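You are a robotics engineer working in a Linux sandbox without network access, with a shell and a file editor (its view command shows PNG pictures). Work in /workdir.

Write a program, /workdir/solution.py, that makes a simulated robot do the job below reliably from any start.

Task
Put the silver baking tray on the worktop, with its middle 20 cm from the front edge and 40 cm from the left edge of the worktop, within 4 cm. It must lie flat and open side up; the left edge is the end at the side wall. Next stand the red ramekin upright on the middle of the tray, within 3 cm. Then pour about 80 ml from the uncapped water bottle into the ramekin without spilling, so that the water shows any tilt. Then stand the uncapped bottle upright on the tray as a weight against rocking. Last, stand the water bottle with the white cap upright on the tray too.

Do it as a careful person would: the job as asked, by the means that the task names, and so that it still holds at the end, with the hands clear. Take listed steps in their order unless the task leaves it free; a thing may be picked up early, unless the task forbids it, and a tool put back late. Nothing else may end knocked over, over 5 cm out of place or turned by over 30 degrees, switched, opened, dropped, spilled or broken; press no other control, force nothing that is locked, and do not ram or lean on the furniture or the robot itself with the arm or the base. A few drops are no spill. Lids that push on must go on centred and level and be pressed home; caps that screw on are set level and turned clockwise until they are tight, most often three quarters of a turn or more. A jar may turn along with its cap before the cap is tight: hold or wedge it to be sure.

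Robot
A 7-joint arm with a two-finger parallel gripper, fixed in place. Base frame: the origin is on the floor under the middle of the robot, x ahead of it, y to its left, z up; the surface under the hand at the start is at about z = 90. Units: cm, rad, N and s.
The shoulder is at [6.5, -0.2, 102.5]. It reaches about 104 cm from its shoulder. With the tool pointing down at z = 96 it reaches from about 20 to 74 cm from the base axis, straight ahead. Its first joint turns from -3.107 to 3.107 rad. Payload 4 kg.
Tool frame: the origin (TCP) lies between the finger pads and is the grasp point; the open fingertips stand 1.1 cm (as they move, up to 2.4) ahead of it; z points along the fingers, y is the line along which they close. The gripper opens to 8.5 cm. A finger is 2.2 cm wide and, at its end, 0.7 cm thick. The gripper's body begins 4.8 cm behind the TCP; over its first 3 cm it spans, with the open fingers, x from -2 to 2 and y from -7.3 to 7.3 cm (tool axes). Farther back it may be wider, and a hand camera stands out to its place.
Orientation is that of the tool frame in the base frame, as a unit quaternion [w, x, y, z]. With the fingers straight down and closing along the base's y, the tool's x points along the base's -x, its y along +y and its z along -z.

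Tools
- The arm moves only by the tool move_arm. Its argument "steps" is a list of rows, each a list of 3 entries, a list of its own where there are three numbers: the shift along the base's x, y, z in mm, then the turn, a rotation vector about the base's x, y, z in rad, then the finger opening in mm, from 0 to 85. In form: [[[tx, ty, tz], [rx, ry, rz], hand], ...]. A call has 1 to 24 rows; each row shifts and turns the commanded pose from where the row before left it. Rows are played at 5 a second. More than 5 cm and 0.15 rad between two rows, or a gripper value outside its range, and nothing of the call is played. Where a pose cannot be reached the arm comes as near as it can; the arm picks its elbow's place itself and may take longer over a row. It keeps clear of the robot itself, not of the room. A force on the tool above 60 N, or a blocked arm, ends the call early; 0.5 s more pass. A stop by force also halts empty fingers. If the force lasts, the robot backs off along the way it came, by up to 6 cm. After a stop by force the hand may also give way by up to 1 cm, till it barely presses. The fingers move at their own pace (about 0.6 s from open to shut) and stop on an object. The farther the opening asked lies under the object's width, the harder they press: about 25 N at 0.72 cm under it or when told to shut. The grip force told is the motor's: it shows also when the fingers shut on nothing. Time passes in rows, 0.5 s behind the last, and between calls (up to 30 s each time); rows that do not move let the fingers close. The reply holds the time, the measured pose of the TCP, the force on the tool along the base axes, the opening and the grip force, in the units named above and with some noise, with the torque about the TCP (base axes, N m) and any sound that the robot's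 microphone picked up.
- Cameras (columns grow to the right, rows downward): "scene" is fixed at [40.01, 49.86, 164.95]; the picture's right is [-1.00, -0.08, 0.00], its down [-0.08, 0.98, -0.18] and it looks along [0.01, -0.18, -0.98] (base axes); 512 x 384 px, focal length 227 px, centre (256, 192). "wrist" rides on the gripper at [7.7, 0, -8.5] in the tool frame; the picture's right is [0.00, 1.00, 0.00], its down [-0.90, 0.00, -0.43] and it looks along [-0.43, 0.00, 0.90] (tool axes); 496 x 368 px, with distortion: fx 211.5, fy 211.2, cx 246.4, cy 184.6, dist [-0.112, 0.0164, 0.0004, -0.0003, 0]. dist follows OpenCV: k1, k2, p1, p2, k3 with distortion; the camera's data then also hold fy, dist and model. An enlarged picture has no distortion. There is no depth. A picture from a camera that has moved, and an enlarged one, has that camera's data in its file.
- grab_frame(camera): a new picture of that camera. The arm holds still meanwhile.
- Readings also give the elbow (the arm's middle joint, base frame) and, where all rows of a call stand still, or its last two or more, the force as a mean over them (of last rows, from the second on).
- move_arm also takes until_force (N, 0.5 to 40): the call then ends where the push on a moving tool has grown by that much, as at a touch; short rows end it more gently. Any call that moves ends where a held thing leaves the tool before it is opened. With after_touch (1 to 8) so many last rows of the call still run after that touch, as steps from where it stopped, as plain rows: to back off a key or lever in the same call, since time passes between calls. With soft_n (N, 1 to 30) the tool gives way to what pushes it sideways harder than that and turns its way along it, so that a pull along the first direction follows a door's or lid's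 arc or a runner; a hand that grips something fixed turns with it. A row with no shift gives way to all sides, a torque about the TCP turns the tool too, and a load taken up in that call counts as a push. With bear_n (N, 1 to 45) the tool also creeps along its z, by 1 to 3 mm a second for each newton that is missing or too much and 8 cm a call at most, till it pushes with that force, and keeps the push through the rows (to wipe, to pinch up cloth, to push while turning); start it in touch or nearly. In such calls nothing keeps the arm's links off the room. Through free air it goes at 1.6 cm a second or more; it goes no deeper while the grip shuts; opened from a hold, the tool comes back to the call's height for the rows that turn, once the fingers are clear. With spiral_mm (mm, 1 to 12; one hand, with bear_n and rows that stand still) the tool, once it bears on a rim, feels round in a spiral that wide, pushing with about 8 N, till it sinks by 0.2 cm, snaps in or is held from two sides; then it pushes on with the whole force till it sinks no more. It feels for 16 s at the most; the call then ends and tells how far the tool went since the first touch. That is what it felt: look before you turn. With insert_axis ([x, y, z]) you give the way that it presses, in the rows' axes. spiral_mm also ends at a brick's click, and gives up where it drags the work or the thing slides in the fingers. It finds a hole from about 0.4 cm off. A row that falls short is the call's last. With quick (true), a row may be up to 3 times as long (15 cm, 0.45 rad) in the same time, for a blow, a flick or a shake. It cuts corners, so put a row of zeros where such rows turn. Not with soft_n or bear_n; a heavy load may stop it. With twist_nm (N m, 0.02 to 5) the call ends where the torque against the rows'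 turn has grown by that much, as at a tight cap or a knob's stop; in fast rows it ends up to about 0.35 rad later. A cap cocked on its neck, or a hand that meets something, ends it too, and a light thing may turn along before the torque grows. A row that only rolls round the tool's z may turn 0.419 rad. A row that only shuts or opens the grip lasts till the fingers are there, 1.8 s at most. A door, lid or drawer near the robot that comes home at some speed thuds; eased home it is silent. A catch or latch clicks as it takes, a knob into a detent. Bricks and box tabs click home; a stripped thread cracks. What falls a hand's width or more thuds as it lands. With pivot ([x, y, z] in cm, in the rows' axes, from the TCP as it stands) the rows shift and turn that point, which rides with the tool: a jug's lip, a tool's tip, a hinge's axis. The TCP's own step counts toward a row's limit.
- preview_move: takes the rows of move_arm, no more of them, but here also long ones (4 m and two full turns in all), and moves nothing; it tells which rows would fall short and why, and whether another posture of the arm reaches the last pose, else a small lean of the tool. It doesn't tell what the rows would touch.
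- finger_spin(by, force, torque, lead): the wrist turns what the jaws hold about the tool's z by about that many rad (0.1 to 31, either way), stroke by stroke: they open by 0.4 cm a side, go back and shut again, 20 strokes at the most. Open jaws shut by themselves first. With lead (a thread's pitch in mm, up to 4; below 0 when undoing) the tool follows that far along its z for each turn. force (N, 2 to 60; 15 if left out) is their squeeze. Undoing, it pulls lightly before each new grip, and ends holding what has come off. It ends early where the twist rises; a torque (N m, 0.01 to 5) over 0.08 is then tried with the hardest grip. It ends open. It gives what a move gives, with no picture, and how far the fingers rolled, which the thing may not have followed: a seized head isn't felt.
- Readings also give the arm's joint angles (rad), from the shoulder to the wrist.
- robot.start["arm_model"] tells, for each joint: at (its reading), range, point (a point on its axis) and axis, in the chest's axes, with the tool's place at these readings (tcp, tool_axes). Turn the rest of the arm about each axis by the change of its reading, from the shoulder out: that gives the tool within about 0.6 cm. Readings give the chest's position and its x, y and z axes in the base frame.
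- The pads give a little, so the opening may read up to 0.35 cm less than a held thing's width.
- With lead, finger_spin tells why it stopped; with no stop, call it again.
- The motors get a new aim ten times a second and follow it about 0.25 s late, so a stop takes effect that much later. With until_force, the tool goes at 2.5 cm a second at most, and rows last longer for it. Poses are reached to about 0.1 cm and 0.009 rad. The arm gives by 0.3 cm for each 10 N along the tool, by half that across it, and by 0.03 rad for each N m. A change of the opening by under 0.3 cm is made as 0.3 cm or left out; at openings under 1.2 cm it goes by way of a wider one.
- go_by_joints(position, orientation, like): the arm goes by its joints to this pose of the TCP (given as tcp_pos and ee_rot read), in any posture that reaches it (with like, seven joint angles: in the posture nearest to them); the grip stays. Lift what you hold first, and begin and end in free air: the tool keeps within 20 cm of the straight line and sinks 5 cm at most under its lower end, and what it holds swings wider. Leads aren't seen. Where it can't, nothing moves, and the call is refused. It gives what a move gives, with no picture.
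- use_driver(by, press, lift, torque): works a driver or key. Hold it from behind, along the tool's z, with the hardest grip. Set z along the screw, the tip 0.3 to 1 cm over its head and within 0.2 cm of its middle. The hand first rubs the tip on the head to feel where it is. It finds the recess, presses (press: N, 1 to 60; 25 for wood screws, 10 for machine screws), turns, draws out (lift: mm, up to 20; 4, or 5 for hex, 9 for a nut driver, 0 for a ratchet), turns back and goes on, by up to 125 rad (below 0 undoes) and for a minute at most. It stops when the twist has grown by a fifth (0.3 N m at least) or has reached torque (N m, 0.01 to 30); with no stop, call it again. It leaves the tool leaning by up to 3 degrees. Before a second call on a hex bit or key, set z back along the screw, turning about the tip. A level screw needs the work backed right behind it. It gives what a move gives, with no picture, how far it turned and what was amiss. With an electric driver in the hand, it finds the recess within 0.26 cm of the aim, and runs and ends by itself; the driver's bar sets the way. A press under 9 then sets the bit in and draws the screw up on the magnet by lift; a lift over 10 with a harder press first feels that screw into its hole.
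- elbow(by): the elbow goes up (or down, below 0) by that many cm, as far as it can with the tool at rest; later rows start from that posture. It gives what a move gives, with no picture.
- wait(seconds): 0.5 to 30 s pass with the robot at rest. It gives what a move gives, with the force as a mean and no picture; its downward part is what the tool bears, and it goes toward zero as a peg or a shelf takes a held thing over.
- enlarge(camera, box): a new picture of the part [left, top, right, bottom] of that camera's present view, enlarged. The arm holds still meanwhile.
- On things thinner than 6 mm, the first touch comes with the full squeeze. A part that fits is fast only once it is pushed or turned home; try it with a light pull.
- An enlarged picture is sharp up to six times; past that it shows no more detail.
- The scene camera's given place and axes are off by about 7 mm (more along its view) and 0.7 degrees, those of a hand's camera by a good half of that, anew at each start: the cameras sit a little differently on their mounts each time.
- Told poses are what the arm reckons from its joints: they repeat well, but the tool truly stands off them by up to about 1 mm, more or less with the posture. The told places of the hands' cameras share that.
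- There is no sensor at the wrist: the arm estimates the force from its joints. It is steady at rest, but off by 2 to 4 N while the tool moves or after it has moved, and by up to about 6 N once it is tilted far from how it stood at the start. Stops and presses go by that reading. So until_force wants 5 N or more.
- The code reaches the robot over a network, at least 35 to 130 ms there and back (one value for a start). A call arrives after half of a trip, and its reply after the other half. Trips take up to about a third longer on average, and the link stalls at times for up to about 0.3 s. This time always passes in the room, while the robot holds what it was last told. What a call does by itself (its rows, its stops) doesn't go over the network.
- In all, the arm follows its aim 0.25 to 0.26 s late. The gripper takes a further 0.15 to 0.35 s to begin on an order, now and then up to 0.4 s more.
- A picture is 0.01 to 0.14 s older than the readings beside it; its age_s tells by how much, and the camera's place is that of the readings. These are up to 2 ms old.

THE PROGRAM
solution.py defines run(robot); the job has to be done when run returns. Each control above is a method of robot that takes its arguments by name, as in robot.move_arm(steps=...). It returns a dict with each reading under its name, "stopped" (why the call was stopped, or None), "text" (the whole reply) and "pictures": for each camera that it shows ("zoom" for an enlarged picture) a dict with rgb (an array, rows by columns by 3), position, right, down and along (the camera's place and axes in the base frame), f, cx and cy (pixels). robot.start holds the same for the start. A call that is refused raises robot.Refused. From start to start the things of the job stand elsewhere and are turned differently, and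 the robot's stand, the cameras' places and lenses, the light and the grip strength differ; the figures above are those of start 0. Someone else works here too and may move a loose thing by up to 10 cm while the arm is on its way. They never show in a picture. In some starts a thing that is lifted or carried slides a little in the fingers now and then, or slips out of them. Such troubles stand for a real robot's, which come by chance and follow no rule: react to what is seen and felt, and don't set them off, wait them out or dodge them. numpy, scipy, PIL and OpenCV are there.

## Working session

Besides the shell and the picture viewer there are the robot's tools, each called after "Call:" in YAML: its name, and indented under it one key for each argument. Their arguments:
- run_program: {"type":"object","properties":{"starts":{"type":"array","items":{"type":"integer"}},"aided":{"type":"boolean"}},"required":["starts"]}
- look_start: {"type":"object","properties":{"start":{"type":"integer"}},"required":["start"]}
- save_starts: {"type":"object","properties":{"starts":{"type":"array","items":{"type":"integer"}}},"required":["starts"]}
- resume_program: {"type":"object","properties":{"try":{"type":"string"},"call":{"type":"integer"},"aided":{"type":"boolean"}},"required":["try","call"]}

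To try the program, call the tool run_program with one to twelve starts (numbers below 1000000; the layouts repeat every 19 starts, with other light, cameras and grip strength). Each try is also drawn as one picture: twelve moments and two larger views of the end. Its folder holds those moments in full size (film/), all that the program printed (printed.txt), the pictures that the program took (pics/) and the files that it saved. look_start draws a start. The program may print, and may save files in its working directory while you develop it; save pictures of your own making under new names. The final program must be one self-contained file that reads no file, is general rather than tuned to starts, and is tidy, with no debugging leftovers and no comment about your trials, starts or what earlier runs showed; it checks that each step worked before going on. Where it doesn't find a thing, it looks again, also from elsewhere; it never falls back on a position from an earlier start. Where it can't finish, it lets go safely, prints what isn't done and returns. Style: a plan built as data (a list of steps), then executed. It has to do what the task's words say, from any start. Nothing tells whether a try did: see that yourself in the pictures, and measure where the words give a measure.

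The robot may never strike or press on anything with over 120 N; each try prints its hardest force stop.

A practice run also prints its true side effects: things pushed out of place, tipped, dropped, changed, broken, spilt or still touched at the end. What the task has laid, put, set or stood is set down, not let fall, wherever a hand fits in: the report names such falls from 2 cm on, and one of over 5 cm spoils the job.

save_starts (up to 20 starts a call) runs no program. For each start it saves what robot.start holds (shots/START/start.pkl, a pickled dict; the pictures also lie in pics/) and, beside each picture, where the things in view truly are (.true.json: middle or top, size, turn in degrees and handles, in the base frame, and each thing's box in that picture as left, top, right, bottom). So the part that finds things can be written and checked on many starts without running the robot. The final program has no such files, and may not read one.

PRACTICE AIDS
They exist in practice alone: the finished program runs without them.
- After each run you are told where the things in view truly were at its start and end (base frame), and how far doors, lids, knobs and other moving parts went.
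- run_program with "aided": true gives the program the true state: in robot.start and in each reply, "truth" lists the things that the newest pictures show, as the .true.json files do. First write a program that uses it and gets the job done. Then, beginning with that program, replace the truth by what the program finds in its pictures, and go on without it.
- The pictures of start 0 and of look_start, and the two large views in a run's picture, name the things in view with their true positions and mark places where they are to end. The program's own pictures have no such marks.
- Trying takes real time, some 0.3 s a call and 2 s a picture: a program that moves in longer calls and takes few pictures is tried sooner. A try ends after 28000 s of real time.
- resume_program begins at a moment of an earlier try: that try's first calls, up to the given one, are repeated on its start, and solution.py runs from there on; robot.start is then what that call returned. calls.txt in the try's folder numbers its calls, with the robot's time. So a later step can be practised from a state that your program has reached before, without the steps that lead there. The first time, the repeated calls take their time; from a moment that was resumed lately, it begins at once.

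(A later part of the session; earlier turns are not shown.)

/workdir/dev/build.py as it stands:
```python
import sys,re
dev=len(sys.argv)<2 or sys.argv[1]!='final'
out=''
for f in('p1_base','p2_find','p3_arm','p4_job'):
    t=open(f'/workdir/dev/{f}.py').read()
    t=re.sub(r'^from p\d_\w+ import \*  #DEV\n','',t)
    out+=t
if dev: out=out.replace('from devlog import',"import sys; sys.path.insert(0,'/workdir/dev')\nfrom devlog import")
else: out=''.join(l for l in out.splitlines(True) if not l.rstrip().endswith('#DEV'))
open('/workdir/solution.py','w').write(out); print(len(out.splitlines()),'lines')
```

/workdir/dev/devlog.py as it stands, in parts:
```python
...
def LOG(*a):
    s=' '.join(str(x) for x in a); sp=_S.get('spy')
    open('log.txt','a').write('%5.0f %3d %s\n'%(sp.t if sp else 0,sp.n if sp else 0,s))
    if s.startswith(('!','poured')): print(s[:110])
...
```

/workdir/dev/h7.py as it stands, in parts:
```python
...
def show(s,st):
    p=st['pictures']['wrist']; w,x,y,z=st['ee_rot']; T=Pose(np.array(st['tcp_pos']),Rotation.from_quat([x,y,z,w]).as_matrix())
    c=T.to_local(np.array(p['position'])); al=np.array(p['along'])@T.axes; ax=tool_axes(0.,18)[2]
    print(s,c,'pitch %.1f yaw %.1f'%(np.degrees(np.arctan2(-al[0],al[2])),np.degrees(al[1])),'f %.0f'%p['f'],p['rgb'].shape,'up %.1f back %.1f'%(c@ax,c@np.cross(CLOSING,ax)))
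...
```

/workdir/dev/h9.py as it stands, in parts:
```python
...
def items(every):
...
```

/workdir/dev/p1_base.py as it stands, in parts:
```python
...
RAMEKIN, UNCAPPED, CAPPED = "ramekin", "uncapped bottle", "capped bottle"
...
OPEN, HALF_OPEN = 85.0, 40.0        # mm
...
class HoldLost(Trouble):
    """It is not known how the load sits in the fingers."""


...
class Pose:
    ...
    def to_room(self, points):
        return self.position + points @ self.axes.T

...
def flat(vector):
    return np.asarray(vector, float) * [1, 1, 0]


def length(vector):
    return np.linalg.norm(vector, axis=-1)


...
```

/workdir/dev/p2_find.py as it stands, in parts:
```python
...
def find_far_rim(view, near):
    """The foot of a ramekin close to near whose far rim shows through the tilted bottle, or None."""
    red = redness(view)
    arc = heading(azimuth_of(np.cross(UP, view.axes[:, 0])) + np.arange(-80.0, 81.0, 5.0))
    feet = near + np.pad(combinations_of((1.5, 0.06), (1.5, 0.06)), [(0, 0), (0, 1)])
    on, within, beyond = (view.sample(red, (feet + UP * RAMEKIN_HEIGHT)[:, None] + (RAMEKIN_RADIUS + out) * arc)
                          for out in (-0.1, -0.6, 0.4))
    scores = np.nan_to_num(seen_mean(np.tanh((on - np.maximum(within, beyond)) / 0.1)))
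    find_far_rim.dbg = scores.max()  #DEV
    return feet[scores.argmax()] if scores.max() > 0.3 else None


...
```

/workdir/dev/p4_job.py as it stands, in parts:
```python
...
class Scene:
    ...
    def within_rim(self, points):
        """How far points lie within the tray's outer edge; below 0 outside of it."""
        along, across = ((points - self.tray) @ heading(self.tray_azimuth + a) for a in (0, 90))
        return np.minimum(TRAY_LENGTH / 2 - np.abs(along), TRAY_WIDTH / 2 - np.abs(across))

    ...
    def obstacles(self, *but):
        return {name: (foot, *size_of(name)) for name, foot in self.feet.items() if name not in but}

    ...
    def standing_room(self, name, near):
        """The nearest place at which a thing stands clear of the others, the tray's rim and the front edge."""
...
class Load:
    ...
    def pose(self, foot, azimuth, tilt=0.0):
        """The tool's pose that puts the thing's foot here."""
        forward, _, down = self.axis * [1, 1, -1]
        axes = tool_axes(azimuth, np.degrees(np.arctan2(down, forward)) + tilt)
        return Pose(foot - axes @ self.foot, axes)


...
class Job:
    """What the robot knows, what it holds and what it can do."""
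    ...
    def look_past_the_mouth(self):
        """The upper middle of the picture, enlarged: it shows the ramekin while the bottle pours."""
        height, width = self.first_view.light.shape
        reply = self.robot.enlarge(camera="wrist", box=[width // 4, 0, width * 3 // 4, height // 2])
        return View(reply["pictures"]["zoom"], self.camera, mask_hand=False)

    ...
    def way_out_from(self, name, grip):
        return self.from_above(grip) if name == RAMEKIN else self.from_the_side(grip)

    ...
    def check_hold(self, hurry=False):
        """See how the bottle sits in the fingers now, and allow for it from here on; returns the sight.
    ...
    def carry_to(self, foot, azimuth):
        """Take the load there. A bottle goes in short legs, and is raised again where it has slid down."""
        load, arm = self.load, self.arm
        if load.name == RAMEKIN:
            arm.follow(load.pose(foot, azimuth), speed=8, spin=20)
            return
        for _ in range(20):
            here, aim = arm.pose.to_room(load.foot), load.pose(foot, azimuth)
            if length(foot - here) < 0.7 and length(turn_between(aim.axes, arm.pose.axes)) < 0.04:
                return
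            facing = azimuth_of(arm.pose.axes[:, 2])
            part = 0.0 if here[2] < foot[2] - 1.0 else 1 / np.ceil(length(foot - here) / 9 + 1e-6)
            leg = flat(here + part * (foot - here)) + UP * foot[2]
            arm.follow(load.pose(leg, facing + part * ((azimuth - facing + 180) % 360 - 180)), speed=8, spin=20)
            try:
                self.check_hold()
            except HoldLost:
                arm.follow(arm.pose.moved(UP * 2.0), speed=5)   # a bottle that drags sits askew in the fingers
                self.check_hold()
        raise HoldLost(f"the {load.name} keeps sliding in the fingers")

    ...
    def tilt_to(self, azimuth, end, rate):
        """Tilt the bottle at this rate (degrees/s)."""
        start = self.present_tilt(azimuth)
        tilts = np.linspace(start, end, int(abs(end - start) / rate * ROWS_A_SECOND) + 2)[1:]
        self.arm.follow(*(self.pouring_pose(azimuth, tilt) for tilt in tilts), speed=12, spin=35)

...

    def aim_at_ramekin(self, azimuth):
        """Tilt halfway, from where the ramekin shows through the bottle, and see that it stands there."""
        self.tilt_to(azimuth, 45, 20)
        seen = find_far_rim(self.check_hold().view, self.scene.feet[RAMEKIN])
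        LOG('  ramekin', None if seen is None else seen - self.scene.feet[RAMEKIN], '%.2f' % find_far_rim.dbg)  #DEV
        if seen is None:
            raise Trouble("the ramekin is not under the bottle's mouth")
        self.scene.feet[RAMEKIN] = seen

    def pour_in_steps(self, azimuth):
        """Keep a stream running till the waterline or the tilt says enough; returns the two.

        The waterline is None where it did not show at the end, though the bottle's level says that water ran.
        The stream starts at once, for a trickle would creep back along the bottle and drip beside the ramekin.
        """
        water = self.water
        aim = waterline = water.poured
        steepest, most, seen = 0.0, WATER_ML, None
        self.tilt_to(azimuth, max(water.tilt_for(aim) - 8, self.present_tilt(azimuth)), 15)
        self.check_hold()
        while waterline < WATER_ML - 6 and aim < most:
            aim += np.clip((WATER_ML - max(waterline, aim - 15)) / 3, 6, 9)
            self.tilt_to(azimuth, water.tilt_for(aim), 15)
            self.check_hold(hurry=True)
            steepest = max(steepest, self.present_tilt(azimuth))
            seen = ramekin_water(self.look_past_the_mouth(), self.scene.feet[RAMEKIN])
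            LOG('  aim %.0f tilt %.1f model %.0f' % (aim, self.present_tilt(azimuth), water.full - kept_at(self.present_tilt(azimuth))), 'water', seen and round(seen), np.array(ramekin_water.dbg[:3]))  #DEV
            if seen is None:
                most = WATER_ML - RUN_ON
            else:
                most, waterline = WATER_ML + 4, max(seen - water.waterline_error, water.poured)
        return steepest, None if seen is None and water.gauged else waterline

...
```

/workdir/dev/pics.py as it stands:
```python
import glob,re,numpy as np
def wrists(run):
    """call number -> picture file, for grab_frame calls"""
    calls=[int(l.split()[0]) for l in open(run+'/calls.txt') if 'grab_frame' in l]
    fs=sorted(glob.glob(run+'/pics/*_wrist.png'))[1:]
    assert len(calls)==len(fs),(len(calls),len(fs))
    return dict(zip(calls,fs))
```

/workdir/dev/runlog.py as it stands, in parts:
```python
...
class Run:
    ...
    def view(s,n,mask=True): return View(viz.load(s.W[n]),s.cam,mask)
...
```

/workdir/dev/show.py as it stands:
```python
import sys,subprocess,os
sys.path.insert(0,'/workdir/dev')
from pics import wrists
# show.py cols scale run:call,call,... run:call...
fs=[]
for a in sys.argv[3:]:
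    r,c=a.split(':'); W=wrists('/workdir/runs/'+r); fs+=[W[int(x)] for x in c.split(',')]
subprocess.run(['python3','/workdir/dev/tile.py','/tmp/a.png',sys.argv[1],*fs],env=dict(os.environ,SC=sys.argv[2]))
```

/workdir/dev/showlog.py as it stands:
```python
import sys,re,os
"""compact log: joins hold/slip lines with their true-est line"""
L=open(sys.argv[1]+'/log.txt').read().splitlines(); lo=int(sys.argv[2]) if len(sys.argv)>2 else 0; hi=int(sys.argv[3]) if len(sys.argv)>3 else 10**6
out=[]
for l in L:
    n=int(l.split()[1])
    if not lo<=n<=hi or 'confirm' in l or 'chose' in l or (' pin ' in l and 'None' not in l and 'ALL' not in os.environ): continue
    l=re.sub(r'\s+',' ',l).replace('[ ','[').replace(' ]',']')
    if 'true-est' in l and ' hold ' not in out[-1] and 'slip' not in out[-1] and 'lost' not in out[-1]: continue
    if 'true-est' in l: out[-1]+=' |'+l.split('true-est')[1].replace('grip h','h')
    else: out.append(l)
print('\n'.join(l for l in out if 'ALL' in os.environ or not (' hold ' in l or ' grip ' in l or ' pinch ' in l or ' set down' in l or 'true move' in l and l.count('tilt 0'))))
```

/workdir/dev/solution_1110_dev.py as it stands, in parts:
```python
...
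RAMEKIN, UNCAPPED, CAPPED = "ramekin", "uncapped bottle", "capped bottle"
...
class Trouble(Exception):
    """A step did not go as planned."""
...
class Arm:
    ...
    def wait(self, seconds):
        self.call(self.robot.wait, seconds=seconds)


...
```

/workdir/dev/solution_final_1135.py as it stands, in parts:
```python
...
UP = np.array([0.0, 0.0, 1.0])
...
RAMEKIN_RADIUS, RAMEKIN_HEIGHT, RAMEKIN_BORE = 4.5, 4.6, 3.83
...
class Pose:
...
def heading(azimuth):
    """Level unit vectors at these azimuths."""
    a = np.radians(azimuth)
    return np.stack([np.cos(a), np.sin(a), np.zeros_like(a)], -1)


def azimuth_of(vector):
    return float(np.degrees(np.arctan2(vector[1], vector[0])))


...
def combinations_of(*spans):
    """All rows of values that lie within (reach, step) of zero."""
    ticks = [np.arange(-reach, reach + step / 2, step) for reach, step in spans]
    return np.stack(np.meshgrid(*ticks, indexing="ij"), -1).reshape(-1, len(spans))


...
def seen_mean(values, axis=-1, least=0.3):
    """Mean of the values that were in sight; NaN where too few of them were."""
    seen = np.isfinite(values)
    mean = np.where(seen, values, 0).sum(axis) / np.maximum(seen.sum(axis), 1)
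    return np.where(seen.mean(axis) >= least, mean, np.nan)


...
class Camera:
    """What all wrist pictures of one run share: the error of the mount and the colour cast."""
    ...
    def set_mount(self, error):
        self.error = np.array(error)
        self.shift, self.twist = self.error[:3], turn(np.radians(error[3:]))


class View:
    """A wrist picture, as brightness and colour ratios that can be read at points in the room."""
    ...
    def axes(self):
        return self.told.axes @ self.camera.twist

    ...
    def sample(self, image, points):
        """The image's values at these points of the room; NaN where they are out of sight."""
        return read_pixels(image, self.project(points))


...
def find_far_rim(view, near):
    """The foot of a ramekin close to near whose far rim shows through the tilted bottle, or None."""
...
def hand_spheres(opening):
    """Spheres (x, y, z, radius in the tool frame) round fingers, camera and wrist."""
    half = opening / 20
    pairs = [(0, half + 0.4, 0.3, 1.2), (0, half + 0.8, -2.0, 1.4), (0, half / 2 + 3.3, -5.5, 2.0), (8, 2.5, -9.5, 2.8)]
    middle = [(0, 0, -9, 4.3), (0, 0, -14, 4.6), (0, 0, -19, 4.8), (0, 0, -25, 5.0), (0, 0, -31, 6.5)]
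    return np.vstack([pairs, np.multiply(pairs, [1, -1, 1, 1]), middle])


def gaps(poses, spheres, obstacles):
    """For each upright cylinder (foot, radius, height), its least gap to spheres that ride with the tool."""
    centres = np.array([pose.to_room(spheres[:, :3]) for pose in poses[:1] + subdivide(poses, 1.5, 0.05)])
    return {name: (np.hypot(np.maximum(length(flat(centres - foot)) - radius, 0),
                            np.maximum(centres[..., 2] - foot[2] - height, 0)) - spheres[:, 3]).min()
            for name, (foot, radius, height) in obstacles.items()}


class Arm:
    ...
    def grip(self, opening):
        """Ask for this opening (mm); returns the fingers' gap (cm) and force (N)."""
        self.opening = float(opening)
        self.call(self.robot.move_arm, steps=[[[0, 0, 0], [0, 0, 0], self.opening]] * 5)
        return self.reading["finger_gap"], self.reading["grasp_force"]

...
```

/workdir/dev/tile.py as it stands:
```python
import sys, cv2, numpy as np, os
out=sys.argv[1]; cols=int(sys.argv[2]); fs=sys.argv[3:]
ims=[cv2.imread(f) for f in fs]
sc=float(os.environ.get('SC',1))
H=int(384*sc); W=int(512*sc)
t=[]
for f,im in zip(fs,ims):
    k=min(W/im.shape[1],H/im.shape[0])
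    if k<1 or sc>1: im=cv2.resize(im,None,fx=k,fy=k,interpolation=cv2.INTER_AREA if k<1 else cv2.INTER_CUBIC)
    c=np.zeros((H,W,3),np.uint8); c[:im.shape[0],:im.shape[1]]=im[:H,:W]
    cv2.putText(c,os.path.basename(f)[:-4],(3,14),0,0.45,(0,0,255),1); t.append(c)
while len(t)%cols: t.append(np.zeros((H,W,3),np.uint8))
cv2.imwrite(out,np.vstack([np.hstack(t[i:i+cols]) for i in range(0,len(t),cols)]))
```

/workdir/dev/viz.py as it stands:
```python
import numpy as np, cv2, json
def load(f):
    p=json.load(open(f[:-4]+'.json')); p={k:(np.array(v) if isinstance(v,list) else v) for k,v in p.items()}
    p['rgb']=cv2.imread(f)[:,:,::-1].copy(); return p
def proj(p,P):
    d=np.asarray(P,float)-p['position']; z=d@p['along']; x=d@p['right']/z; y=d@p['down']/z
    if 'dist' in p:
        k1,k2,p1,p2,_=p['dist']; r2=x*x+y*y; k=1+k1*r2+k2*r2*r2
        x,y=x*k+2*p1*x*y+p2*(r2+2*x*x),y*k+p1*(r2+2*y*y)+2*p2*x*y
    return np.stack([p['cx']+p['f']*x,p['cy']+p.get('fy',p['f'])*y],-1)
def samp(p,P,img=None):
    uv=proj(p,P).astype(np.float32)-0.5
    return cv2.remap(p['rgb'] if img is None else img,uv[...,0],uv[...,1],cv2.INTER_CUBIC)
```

Call:
run_program:
  starts: [275,214,249]
  aided: true

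```text
start 275: the program ran to its end; ended at 168 s after 99 calls; force stops 0; side effects: water is still touched; picture: runs/051_start275/film.png
truly, at the start (base frame, cm): baking tray middle [46.7, 46.7, 90.9], turned -45.0 degrees; worktop end top [28.3, 53.8, 90.0], turned -45.0 degrees; ramekin middle [34.3, 22.1, 92.3], turned -103.0 degrees; baking sheet top [46.7, 46.7, 90.4], turned -45.0 degrees; water bottle middle [48.9, 7.1, 99.6], turned -180.0 degrees; water bottle middle [67.6, 3.3, 99.6], turned 178.0 degrees
truly, at the end (base frame, cm): baking tray middle [24.2, 49.8, 90.9], turned -45.0 degrees; worktop end top [28.3, 53.8, 90.0], turned -45.0 degrees; ramekin middle [24.1, 49.8, 92.7], turned -108.0 degrees; baking sheet top [24.2, 49.8, 90.4], turned -45.0 degrees; water bottle middle [38.2, 44.2, 103.5], turned -136.0 degrees; water bottle middle [67.6, 3.3, 99.6], turned 178.0 degrees; microwave timer dial middle [67.6, 77.0, 99.7], turned to 0.0 degrees (shut 0.0, open 300.0); proofing basket middle [81.2, 58.2, 101.5], turned 46.0 degrees
truly, parts that move: dial turns from 0 (shut) to 355 (open) degrees: 0 at the start, 0 to 0 on the way, 0 at the end; top tool unit drawer slides from 0 (shut) to 475 (open) mm: 0 at the start, 0 to 0 on the way, 0 at the end; microwave timer dial turns from 0 (shut) to 300 (open) degrees: 0 at the start, 0 to 0 on the way, 0 at the end
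true 0.54 [-0.18 -0.06] 0.68 [-0.12 -0.06]
short -0.01 None 0.00 None
side 0.05 None 0.05 None
end _End

start 214: the program ran to its end; ended at 171 s after 101 calls; force stops 0; side effects: water is still touched; picture: runs/051_start214/film.png
truly, at the start (base frame, cm): baking tray middle [46.6, 53.8, 90.9], turned -45.0 degrees; worktop end top [28.3, 60.8, 90.0], turned -45.0 degrees; ramekin middle [35.1, 26.8, 92.3], turned 4.0 degrees; baking sheet top [46.6, 53.8, 90.4], turned -45.0 degrees; water bottle middle [48.6, 13.2, 99.6], turned -125.0 degrees; water bottle middle [69.5, 14.0, 99.6], turned -53.0 degrees; bottle cap middle [69.5, 14.0, 108.9], turned -53.0 degrees
truly, at the end (base frame, cm): baking tray middle [24.2, 56.4, 90.9], turned -45.0 degrees; worktop end top [28.3, 60.8, 90.0], turned -45.0 degrees; ramekin middle [24.4, 55.8, 92.7], turned 5.0 degrees; baking sheet top [24.2, 56.4, 90.4], turned -45.0 degrees; water bottle middle [39.0, 50.0, 103.6], turned -87.0 degrees; water bottle middle [69.5, 14.0, 99.6], turned -53.0 degrees; proofing basket middle [81.2, 65.3, 101.5], turned 46.0 degrees; microwave timer dial middle [67.6, 84.1, 99.7], turned to 0.0 degrees (shut 0.0, open 300.0)
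truly, parts that move: dial turns from 0 (shut) to 355 (open) degrees: 0 at the start, 0 to 0 on the way, 0 at the end; top tool unit drawer slides from 0 (shut) to 475 (open) mm: 0 at the start, 0 to 0 on the way, 0 at the end; microwave timer dial turns from 0 (shut) to 300 (open) degrees: 0 at the start, 0 to 0 on the way, 0 at the end
true 0.67 [-0.18  0.48] 0.85 [-0.18  0.48]
short 0.05 None 0.10 None
side 0.06 None 0.07 None
end _End

start 249: the program ran to its end; ended at 175 s after 101 calls; force stops 0; side effects: water is still touched; picture: runs/051_start249/film.png
truly, at the start (base frame, cm): baking tray middle [43.1, 43.2, 90.9], turned -45.0 degrees; worktop end top [24.7, 50.2, 90.0], turned -45.0 degrees; ramekin middle [39.3, 16.7, 92.3], turned 148.0 degrees; baking sheet top [43.1, 43.2, 90.4], turned -45.0 degrees; water bottle middle [43.2, 4.3, 99.6], turned -115.0 degrees; water bottle middle [56.2, 5.7, 99.6], turned 23.0 degrees; dial middle [-7.8, 60.1, 94.8], turned to 0.0 degrees (shut 0.0, open 355.0)
truly, at the end (base frame, cm): baking tray middle [20.5, 46.1, 90.9], turned -45.0 degrees; worktop end top [24.7, 50.2, 90.0], turned -45.0 degrees; ramekin middle [20.4, 45.9, 92.7], turned 146.0 degrees; baking sheet top [20.5, 46.1, 90.4], turned -45.0 degrees; water bottle middle [34.5, 40.4, 103.4], turned -62.0 degrees; bottle cap middle [56.2, 5.7, 108.9], turned 23.0 degrees; microwave timer dial middle [64.0, 73.5, 99.7], turned to 0.0 degrees (shut 0.0, open 300.0); microwave power dial middle [64.0, 73.5, 109.4], turned to 180.0 degrees (shut 0.0, open 180.0)
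truly, parts that move: dial turns from 0 (shut) to 355 (open) degrees: 0 at the start, 0 to 0 on the way, 0 at the end; spray bottle trigger turns from 0 (shut) to 20 (open) degrees: -0 at the start, -0 to -0 on the way, -0 at the end; top tool unit drawer slides from 0 (shut) to 475 (open) mm: 0 at the start, 0 to 0 on the way, 0 at the end; microwave timer dial turns from 0 (shut) to 300 (open) degrees: 0 at the start, 0 to 0 on the way, 0 at the end; microwave power dial turns from 0 (shut) to 180 (open) degrees: 180 at the start, 180 to 180 on the way, 180 at the end
true 0.72 [-0.06  0.24] 0.86 [0.   0.24]
short 0.05 None 0.08 None
side 0.08 None 0.08 None
end _End
```

```bash
cd /workdir && python3 - <<'EOF'
import sys; sys.path.insert(0,'/workdir/dev')
from pics import wrists
print([ (c,f[-13:]) for c,f in wrists('/workdir/runs/050_start275').items() if f.endswith(('104_wrist.png','170_wrist.png'))])
EOF
cat > solution.py <<'EOF'
def run(robot):
    for _ in range(2):
        robot.enlarge(camera="wrist", box=[124, 0, 372, 184])
        robot.grab_frame(camera="wrist")
        robot.wait(seconds=0.7)
EOF
```

```text
[(84, '104_wrist.png'), (143, '170_wrist.png')]
```

Call:
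resume_program:
  try: "050_start275"
  call: 84

```text
start 275: the program ran to its end; ended at 157 s after 6 calls; force stops 0; side effects: water tipped; water is still touched; picture: runs/052_start275/film.png
truly, at the start (base frame, cm): baking tray middle [46.7, 46.7, 90.9], turned -45.0 degrees; worktop end top [28.3, 53.8, 90.0], turned -45.0 degrees; ramekin middle [34.3, 22.1, 92.3], turned -103.0 degrees; baking sheet top [46.7, 46.7, 90.4], turned -45.0 degrees; water bottle middle [48.9, 7.1, 99.6], turned -180.0 degrees; water bottle middle [67.6, 3.3, 99.6], turned 178.0 degrees
truly, at the end (base frame, cm): baking tray middle [24.4, 49.5, 90.9], turned -46.0 degrees; worktop end top [28.3, 53.8, 90.0], turned -45.0 degrees; ramekin middle [24.3, 49.1, 92.7], turned -106.0 degrees; baking sheet top [24.4, 49.5, 90.4], turned -46.0 degrees; water bottle middle [28.8, 40.0, 100.7], turned -138.0 degrees; water bottle middle [67.6, 3.3, 99.6], turned 178.0 degrees; dial middle [-4.3, 63.6, 94.8], turned to 0.0 degrees (shut 0.0, open 355.0); kitchen timer middle [-4.3, 63.6, 91.7], turned -30.0 degrees
truly, parts that move: dial turns from 0 (shut) to 355 (open) degrees: 0 at the start, 0 to 0 on the way, 0 at the end; right tin cupboard door turns from 0 (shut) to 85 (open) degrees: 0 at the start, 0 to 0 on the way, 0 at the end; top tool unit drawer slides from 0 (shut) to 475 (open) mm: 0 at the start, 0 to 0 on the way, 0 at the end
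```

```bash
cd /workdir && cp dev/solution_final_1135.py solution.py && cat > dev/r2.py <<'EOF'
import sys,pickle,glob; sys.path.insert(0,'/workdir/dev')
from p4_job import *
import viz,p2_find
R=pickle.load(open('/workdir/runs/051_start275/rim.pkl','rb')); cam=Camera(); cam.set_mount(R[0][1]['camera'][0]); cam.cast=R[0][1]['camera'][1]
near=np.array([24.3,49.1,90.4])
fs=['/workdir/runs/050_start275/pics/%s_wrist.png'%n for n in('104','170')]+sorted(glob.glob('/workdir/runs/052_start275/pics/*[mt].png'))
def alt(view,near):
    red=view.red-view.yellow
    arc=heading(azimuth_of(np.cross(UP,view.axes[:,0]))+np.arange(-80.,81,5)); feet=near+np.pad(combinations_of((1.5,.06),(1.5,.06)),[(0,0),(0,1)])
    on,w,b=(view.sample(red,(feet+UP*RAMEKIN_HEIGHT)[:,None]+(RAMEKIN_RADIUS+o)*arc) for o in(-.1,-.6,.4))
    s=np.nan_to_num(seen_mean(np.tanh((on-np.maximum(w,b))/.1))); return s.max()
for f in fs:
    v=View(viz.load(f),cam,False); s=find_far_rim(v,near); print(f[-30:],'%.2f'%find_far_rim.dbg,None if s is None else (s-near).round(2),'unclipped %.2f'%alt(v,near))
print(cam.cast)
for s in(275,214,249):
    for n,d,p in pickle.load(open('/workdir/runs/051_start%d/rim.pkl'%s,'rb')):
        v=View.__new__(View); v.__dict__.update(d); v.told=Pose(*d['told']); c=Camera(); c.set_mount(d['camera'][0]); c.cast=d['camera'][1]; v.camera=c
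        find_far_rim(v,p); print(s,n,'%.2f/%.2f'%(find_far_rim.dbg,alt(v,p)),end=' | ')
    print()
EOF
python3 dev/r2.py
```

```text
50_start275/pics/104_wrist.png 0.30 None unclipped 0.20
50_start275/pics/170_wrist.png 0.44 [ 0.12 -0.18  0.  ] unclipped 0.40
52_start275/pics/105_wrist.png 0.31 [ 0.18 -0.18  0.  ] unclipped 0.20
052_start275/pics/106_zoom.png 0.43 [ 0.12 -0.24  0.  ] unclipped 0.25
52_start275/pics/107_wrist.png 0.31 [ 0.18 -0.18  0.  ] unclipped 0.21
052_start275/pics/109_zoom.png 0.41 [ 0.12 -0.24  0.  ] unclipped 0.26
52_start275/pics/110_wrist.png 0.30 None unclipped 0.21
[0.06 0.05]
275 true 0.54/0.56 | 275 true 0.68/0.69 | 275 short -0.01/-0.00 | 275 short 0.00/0.00 | 275 side 0.05/0.05 | 275 side 0.05/0.07 | 
214 true 0.67/0.69 | 214 true 0.85/0.85 | 214 short 0.05/-0.04 | 214 short 0.10/0.03 | 214 side 0.06/0.05 | 214 side 0.07/0.06 | 
249 true 0.72/0.74 | 249 true 0.86/0.87 | 249 short 0.05/-0.01 | 249 short 0.08/0.02 | 249 side 0.08/0.07 | 249 side 0.08/0.06 | 
```

```bash
cd /workdir && python3 - <<'EOF'
p='dev/p4_job.py'; t=open(p).read()
old=t[t.index("    def aim_at_ramekin(self, azimuth):"):t.index("    def pour_in_steps")]
new='''    def aim_at_ramekin(self, azimuth):
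        """Tilt about halfway, from where the ramekin shows through the bottle, and see that it stands there."""
        for tilt in (45, 41):
            self.tilt_to(azimuth, tilt, 20)
            self.check_hold()
            seen = find_far_rim(self.look_past_the_mouth(), self.scene.feet[RAMEKIN])
            LOG('! ramekin', None if seen is None else seen - self.scene.feet[RAMEKIN], '%.2f' % find_far_rim.dbg)  #DEV
            if seen is not None:
                self.scene.feet[RAMEKIN] = seen
                return
        raise Trouble("the ramekin is not under the bottle's mouth")

'''
open(p,'w').write(t.replace(old,new))
p='dev/p2_find.py'; t=open(p).read()
assert "if scores.max() > 0.3 else None" in t
open(p,'w').write(t.replace("if scores.max() > 0.3 else None","if scores.max() > 0.22 else None"))
EOF
python3 dev/build.py
```

```text
1567 lines
```

Call:
run_program:
  starts: [241,275,278,279,280,281]

```text
start 241: the program ran to its end; ended at 338 s after 202 calls; force stops 0; side effects: none; picture: runs/053_start241/film.png
truly, at the start (base frame, cm): baking tray middle [36.7, 51.4, 90.9], turned -46.0 degrees; worktop end top [24.7, 57.3, 90.0], turned -45.0 degrees; ramekin middle [33.2, 26.2, 92.3], turned -45.0 degrees; baking sheet top [36.7, 51.4, 90.4], turned -46.0 degrees; water bottle middle [46.5, 20.2, 99.6], turned 101.0 degrees; water bottle middle [60.9, 12.7, 99.6], turned -123.0 degrees; bottle cap middle [60.9, 12.7, 108.9], turned -123.0 degrees; bottle cap middle [58.7, -2.1, 90.7], turned -45.0 degrees
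truly, at the end (base frame, cm): baking tray middle [20.8, 52.8, 90.9], turned -45.0 degrees; worktop end top [24.7, 57.3, 90.0], turned -45.0 degrees; ramekin middle [20.9, 52.0, 92.7], turned -45.0 degrees; baking sheet top [20.8, 52.8, 90.4], turned -45.0 degrees; water bottle middle [33.2, 48.4, 100.0], turned 137.0 degrees; water bottle middle [25.1, 39.8, 100.0], turned -72.0 degrees; bottle cap middle [25.1, 39.8, 109.3], turned -72.0 degrees; dial middle [-7.8, 67.2, 94.8], turned to 0.0 degrees (shut 0.0, open 355.0)
truly, parts that move: dial turns from 0 (shut) to 355 (open) degrees: 0 at the start, 0 to 0 on the way, 0 at the end; top tool unit drawer slides from 0 (shut) to 475 (open) mm: 0 at the start, 0 to 0 on the way, 0 at the end
! slip 0.68 [-3.09  0.17  0.32]
! slip 0.60 [-7.18 -0.34  9.09]
! stopped move_arm stopped in row 1: the held thing left the tool; the commanded pose is now the measured one
Could not yet pour 80 ml into the ramekin: stopped in row 1: the held thing left the tool; the commanded pose is now the measured one
! ramekin [0.   0.18 0.  ] 0.72
poured: tilt 80.4 gives 79, waterline -1, bottle 76
The ramekin holds about 78 ml
! slip 0.70 [-0.31  0.01 -0.19]

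start 275: the program ran to its end; ended at 329 s after 206 calls; force stops 0; side effects: none; picture: runs/053_start275/film.png
truly, at the start (base frame, cm): baking tray middle [46.7, 46.7, 90.9], turned -45.0 degrees; worktop end top [28.3, 53.8, 90.0], turned -45.0 degrees; ramekin middle [34.3, 22.1, 92.3], turned -103.0 degrees; baking sheet top [46.7, 46.7, 90.4], turned -45.0 degrees; water bottle middle [48.9, 7.1, 99.6], turned -180.0 degrees; water bottle middle [67.6, 3.3, 99.6], turned 178.0 degrees
truly, at the end (base frame, cm): baking tray middle [24.3, 49.5, 90.9], turned -45.0 degrees; worktop end top [28.3, 53.8, 90.0], turned -45.0 degrees; ramekin middle [24.2, 49.3, 92.7], turned -107.0 degrees; baking sheet top [24.3, 49.5, 90.4], turned -45.0 degrees; water bottle middle [36.8, 45.7, 100.0], turned -146.0 degrees; water bottle middle [28.6, 36.8, 100.0], turned -121.0 degrees; bottle cap middle [28.6, 36.8, 109.3], turned -121.0 degrees; dial middle [-4.3, 63.6, 94.8], turned to 0.0 degrees (shut 0.0, open 355.0)
truly, parts that move: dial turns from 0 (shut) to 355 (open) degrees: 0 at the start, 0 to 0 on the way, 0 at the end; top tool unit drawer slides from 0 (shut) to 475 (open) mm: 0 at the start, 0 to 0 on the way, 0 at the end; microwave timer dial turns from 0 (shut) to 300 (open) degrees: 0 at the start, 0 to 0 on the way, 0 at the end
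! ramekin [-0.12 -0.06  0.  ] 0.76
poured: tilt 80.5 gives 82, waterline 82, bottle 87
The ramekin holds about 82 ml
! slip 0.53 [-4.39  0.21 -0.58]
Could not yet stand the capped bottle on the tray: the capped bottle slid in the fingers as it was lifted

start 278: the program ran to its end; ended at 320 s after 185 calls; force stops 0; side effects: none; picture: runs/053_start278/film.png
truly, at the start (base frame, cm): baking tray middle [49.8, 48.9, 90.9], turned 136.0 degrees; worktop end top [28.3, 53.8, 90.0], turned -45.0 degrees; ramekin middle [40.4, 22.1, 92.3], turned -133.0 degrees; baking sheet top [49.8, 48.9, 90.4], turned 136.0 degrees; water bottle middle [46.9, 11.4, 99.6], turned -117.0 degrees; water bottle middle [58.8, 9.3, 99.6], turned -175.0 degrees; bottle cap middle [58.8, 9.3, 108.9], turned -175.0 degrees; bottle cap middle [62.2, -5.6, 90.7], turned -45.0 degrees
truly, at the end (base frame, cm): baking tray middle [24.0, 49.6, 90.9], turned 135.0 degrees; worktop end top [28.3, 53.8, 90.0], turned -45.0 degrees; ramekin middle [23.9, 49.3, 92.7], turned -134.0 degrees; baking sheet top [24.0, 49.6, 90.4], turned 135.0 degrees; water bottle middle [36.2, 45.3, 100.0], turned -86.0 degrees; water bottle middle [28.3, 36.4, 100.0], turned -126.0 degrees; bottle cap middle [28.3, 36.4, 109.3], turned -126.0 degrees; dial middle [-4.3, 63.6, 94.8], turned to 0.0 degrees (shut 0.0, open 355.0); kitchen timer middle [-4.3, 63.6, 91.7], turned -30.0 degrees
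truly, parts that move: dial turns from 0 (shut) to 355 (open) degrees: 0 at the start, 0 to 0 on the way, 0 at the end; top tool unit drawer slides from 0 (shut) to 475 (open) mm: 0 at the start, 0 to 0 on the way, 0 at the end; microwave timer dial turns from 0 (shut) to 300 (open) degrees: 0 at the start, 0 to 0 on the way, 0 at the end
Could not yet stand the ramekin on the middle of the tray: the ramekin is no longer where it was
! ramekin [-0.18  0.18  0.  ] 0.90
poured: tilt 80.7 gives 84, waterline 76, bottle 73
The ramekin holds about 76 ml
! slip 0.74 [-0.45  0.06 -0.32]

start 279: the program ran to its end; ended at 261 s after 168 calls; force stops 0; side effects: none; picture: runs/053_start279/film.png
truly, at the start (base frame, cm): baking tray middle [36.8, 51.3, 90.9], turned -46.0 degrees; worktop end top [24.7, 57.3, 90.0], turned -45.0 degrees; ramekin middle [33.2, 26.2, 92.3], turned -45.0 degrees; baking sheet top [36.8, 51.3, 90.4], turned -46.0 degrees; water bottle middle [46.5, 20.2, 99.6], turned 101.0 degrees; water bottle middle [60.9, 12.7, 99.6], turned -123.0 degrees; dial middle [-7.8, 67.2, 94.8], turned to 0.0 degrees (shut 0.0, open 355.0); kitchen timer middle [-7.8, 67.2, 91.7], turned -30.0 degrees
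truly, at the end (base frame, cm): baking tray middle [20.5, 53.1, 90.9], turned -45.0 degrees; worktop end top [24.7, 57.3, 90.0], turned -45.0 degrees; ramekin middle [20.3, 52.8, 92.7], turned -43.0 degrees; baking sheet top [20.5, 53.1, 90.4], turned -45.0 degrees; water bottle middle [32.9, 48.8, 100.0], turned 126.0 degrees; water bottle middle [24.8, 40.1, 100.0], turned -69.0 degrees; bottle cap middle [24.8, 40.1, 109.3], turned -69.0 degrees; dial middle [-7.8, 67.2, 94.8], turned to 0.0 degrees (shut 0.0, open 355.0); kitchen timer middle [-7.8, 67.2, 91.7], turned -30.0 degrees
truly, parts that move: dial turns from 0 (shut) to 355 (open) degrees: 0 at the start, 0 to 0 on the way, 0 at the end; microwave timer dial turns from 0 (shut) to 300 (open) degrees: 0 at the start, 0 to 0 on the way, 0 at the end; top tool unit drawer slides from 0 (shut) to 475 (open) mm: 0 at the start, 0 to 0 on the way, 0 at the end
! ramekin [-0.06  0.24  0.  ] 0.94
poured: tilt 81.3 gives 93, waterline 73, bottle 77
The ramekin holds about 77 ml

start 280: the program ran to its end; ended at 260 s after 169 calls; force stops 0; side effects: none; picture: runs/053_start280/film.png
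truly, at the start (base frame, cm): baking tray middle [50.2, 50.2, 90.9], turned -45.0 degrees; worktop end top [31.8, 57.3, 90.0], turned -45.0 degrees; ramekin middle [38.9, 23.8, 92.3], turned 14.0 degrees; baking sheet top [50.2, 50.2, 90.4], turned -45.0 degrees; water bottle middle [46.8, 16.0, 99.6], turned 126.0 degrees; water bottle middle [61.8, 21.1, 99.6], turned -45.0 degrees; bottle cap middle [61.8, 21.1, 108.9], turned -45.0 degrees
truly, at the end (base frame, cm): baking tray middle [27.4, 53.2, 90.9], turned -45.0 degrees; worktop end top [31.8, 57.3, 90.0], turned -45.0 degrees; ramekin middle [27.5, 52.9, 92.7], turned 16.0 degrees; baking sheet top [27.4, 53.2, 90.4], turned -45.0 degrees; water bottle middle [39.6, 49.0, 100.0], turned 151.0 degrees; water bottle middle [31.6, 40.1, 100.0], turned -12.0 degrees; bottle cap middle [31.6, 40.1, 109.3], turned -12.0 degrees; dial middle [-0.7, 67.2, 94.8], turned to 0.0 degrees (shut 0.0, open 355.0); kitchen timer middle [-0.7, 67.2, 91.7], turned -30.0 degrees
truly, parts that move: dial turns from 0 (shut) to 355 (open) degrees: 0 at the start, 0 to 0 on the way, 0 at the end; spray bottle trigger turns from 0 (shut) to 20 (open) degrees: -0 at the start, -0 to -0 on the way, -0 at the end; top tool unit drawer slides from 0 (shut) to 475 (open) mm: 0 at the start, 0 to 0 on the way, 0 at the end; microwave timer dial turns from 0 (shut) to 300 (open) degrees: 0 at the start, 0 to 0 on the way, 0 at the end; microwave power dial turns from 0 (shut) to 180 (open) degrees: 180 at the start, 180 to 180 on the way, 180 at the end
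! ramekin [0.   0.12 0.  ] 0.65
poured: tilt 81.4 gives 96, waterline 78, bottle 81
The ramekin holds about 81 ml

start 281: the program ran to its end; ended at 325 s after 181 calls; force stops 0; side effects: none; picture: runs/053_start281/film.png
truly, at the start (base frame, cm): baking tray middle [44.5, 50.1, 90.9], turned -45.0 degrees; worktop end top [28.3, 53.8, 90.0], turned -45.0 degrees; ramekin middle [34.1, 20.9, 92.3], turned 173.0 degrees; baking sheet top [44.5, 50.1, 90.4], turned -45.0 degrees; water bottle middle [47.4, 7.7, 99.6], turned 60.0 degrees; water bottle middle [62.6, 8.6, 99.6], turned 97.0 degrees; bottle cap middle [62.6, 8.6, 108.9], turned 97.0 degrees; bottle cap middle [62.2, -5.6, 90.7], turned -45.0 degrees
truly, at the end (base frame, cm): baking tray middle [24.0, 50.0, 90.9], turned -44.0 degrees; worktop end top [28.3, 53.8, 90.0], turned -45.0 degrees; ramekin middle [24.3, 49.2, 92.7], turned -179.0 degrees; baking sheet top [24.0, 50.0, 90.4], turned -44.0 degrees; water bottle middle [36.6, 45.9, 100.0], turned 94.0 degrees; water bottle middle [28.6, 37.0, 100.0], turned 146.0 degrees; bottle cap middle [28.6, 37.0, 109.3], turned 146.0 degrees; dial middle [-4.3, 63.6, 94.8], turned to 0.0 degrees (shut 0.0, open 355.0)
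truly, parts that move: dial turns from 0 (shut) to 355 (open) degrees: 0 at the start, 0 to 0 on the way, 0 at the end; top tool unit drawer slides from 0 (shut) to 475 (open) mm: 0 at the start, 0 to 0 on the way, 0 at the end; microwave timer dial turns from 0 (shut) to 300 (open) degrees: 0 at the start, 0 to 0 on the way, 0 at the end; microwave power dial turns from 0 (shut) to 180 (open) degrees: 180 at the start, 180 to 180 on the way, 180 at the end
Could not yet stand the ramekin on the middle of the tray: the ramekin is no longer where it was
! ramekin [-0.48  0.72  0.  ] 0.79
poured: tilt 80.0 gives 73, waterline 75, bottle 69
The ramekin holds about 73 ml
```

```bash
cd /workdir; ALL=1 python3 dev/showlog.py runs/053_start241 58 92 | cut -c1-140 | grep -v " pin "; N=$(grep "! slip" runs/053_start241/log.txt | awk '{print $2}' | head -2 | tr '\n' ' '); set -- $N; python3 - $1 $2 <<'EOF'
import sys,subprocess; sys.path.insert(0,'/workdir/dev')
from pics import wrists
W=wrists('/workdir/runs/053_start241'); a,b=map(int,sys.argv[1:]); nxt=[c for c in W if c>b][:2]
subprocess.run(['python3','dev/show.py','4','0.75','053_start241:%d,%d,%d,%d'%(a,b,*nxt)])
EOF
```

```text
 134 62 grip 57.0 6.03 11.5
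 137 64 grip 55.3 6.0 15.3
 140 67 ! slip 0.68 [-3.09 0.17 0.32]
 144 69 ! slip 0.60 [-7.18 -0.34 9.09]
 148 70 ! stopped move_arm stopped in row 1: the held thing left the tool; the commanded pose is now the measured one
 148 70 trouble: stopped in row 1: the held thing left the tool; the commanded pose is now the measured one
 168 77 survey 2 tray [20.71 52.21] -44.8 [20.98 51.79] [46.58 20.33] [60.76 12.49] [0.69 0.64] 0.36
 168 77 pour 80 ml into the ramekin
 185 92 grip 57.0 6.0 11.4
```

View /tmp/a.png

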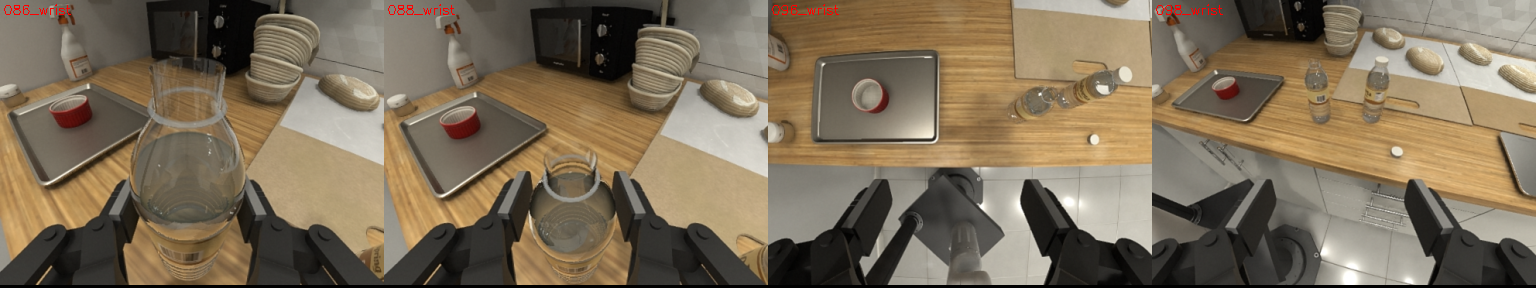

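```bash
cd /workdir && python3 - <<'EOF'
p='dev/p4_job.py'; t=open(p).read()
t=t.replace('''        """Take the load there. A bottle goes in short legs, and is raised again where it has slid down."""''',
'''        """Take the load there. A bottle goes in short legs; one that slid down is stood down or raised again."""''')
t=t.replace('''                self.check_hold()
        raise HoldLost(f"the {load.name} keeps sliding in the fingers")
''','''                self.check_hold()
            if load.has_slid_far and self.can_stand_here():
                raise HoldLost(f"the {load.name} has slid far in the fingers")
        raise HoldLost(f"the {load.name} keeps sliding in the fingers")

    def can_stand_here(self):
        """Whether the load hangs upright over free worktop, with a free way out for the hand."""
        load, tool, scene = self.load, self.arm.pose, self.scene
        here = tool.to_room(load.foot)
        way_out = [tool, *self.way_out_from(load.name, tool)]
        return (length(flat(tool.axes @ load.axis)) < 0.07 and scene.within_rim(here) < 0
                and length(scene.standing_room(load.name, here) - here) < 0.5
                and min(gaps(way_out, hand_spheres(OPEN), scene.obstacles(load.name)).values()) > 0.3)
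''')
t=t.replace('''    """It is not known how the load sits in the fingers."""''','''    """The load is not held well enough to be carried on."""''')
open(p,'w').write(t)
p='dev/p1_base.py'; t=open(p).read()
t=t.replace('''    """It is not known how the load sits in the fingers."""''','''    """The load is not held well enough to be carried on."""''')
open(p,'w').write(t)
EOF
cat > dev/x_slide.py <<'EOF'


_check = Job.check_hold
_count = {}
def _staged(self, *a, **k):
    """loosen the grip once per bottle, at the n-th look"""
    name = self.load.name; _count[name] = _count.get(name, 0) + 1
    pick = int(abs(self.robot.start['tcp_pos'][0] * 1000 + self.first_view.light[100, 100] * 1000)) % 3
    if _count[name] == 1 + (pick + (name == CAPPED)) % 3 + (name == CAPPED):
        o = self.arm.opening; self.arm.grip(64); self.arm.grip(o); LOG('! staged slide', name, _count[name], self.arm.pose.position)
    return _check(self, *a, **k)
Job.check_hold = _staged
EOF
python3 dev/build.py && cat dev/x_slide.py >> solution.py
```

```text
1578 lines
```

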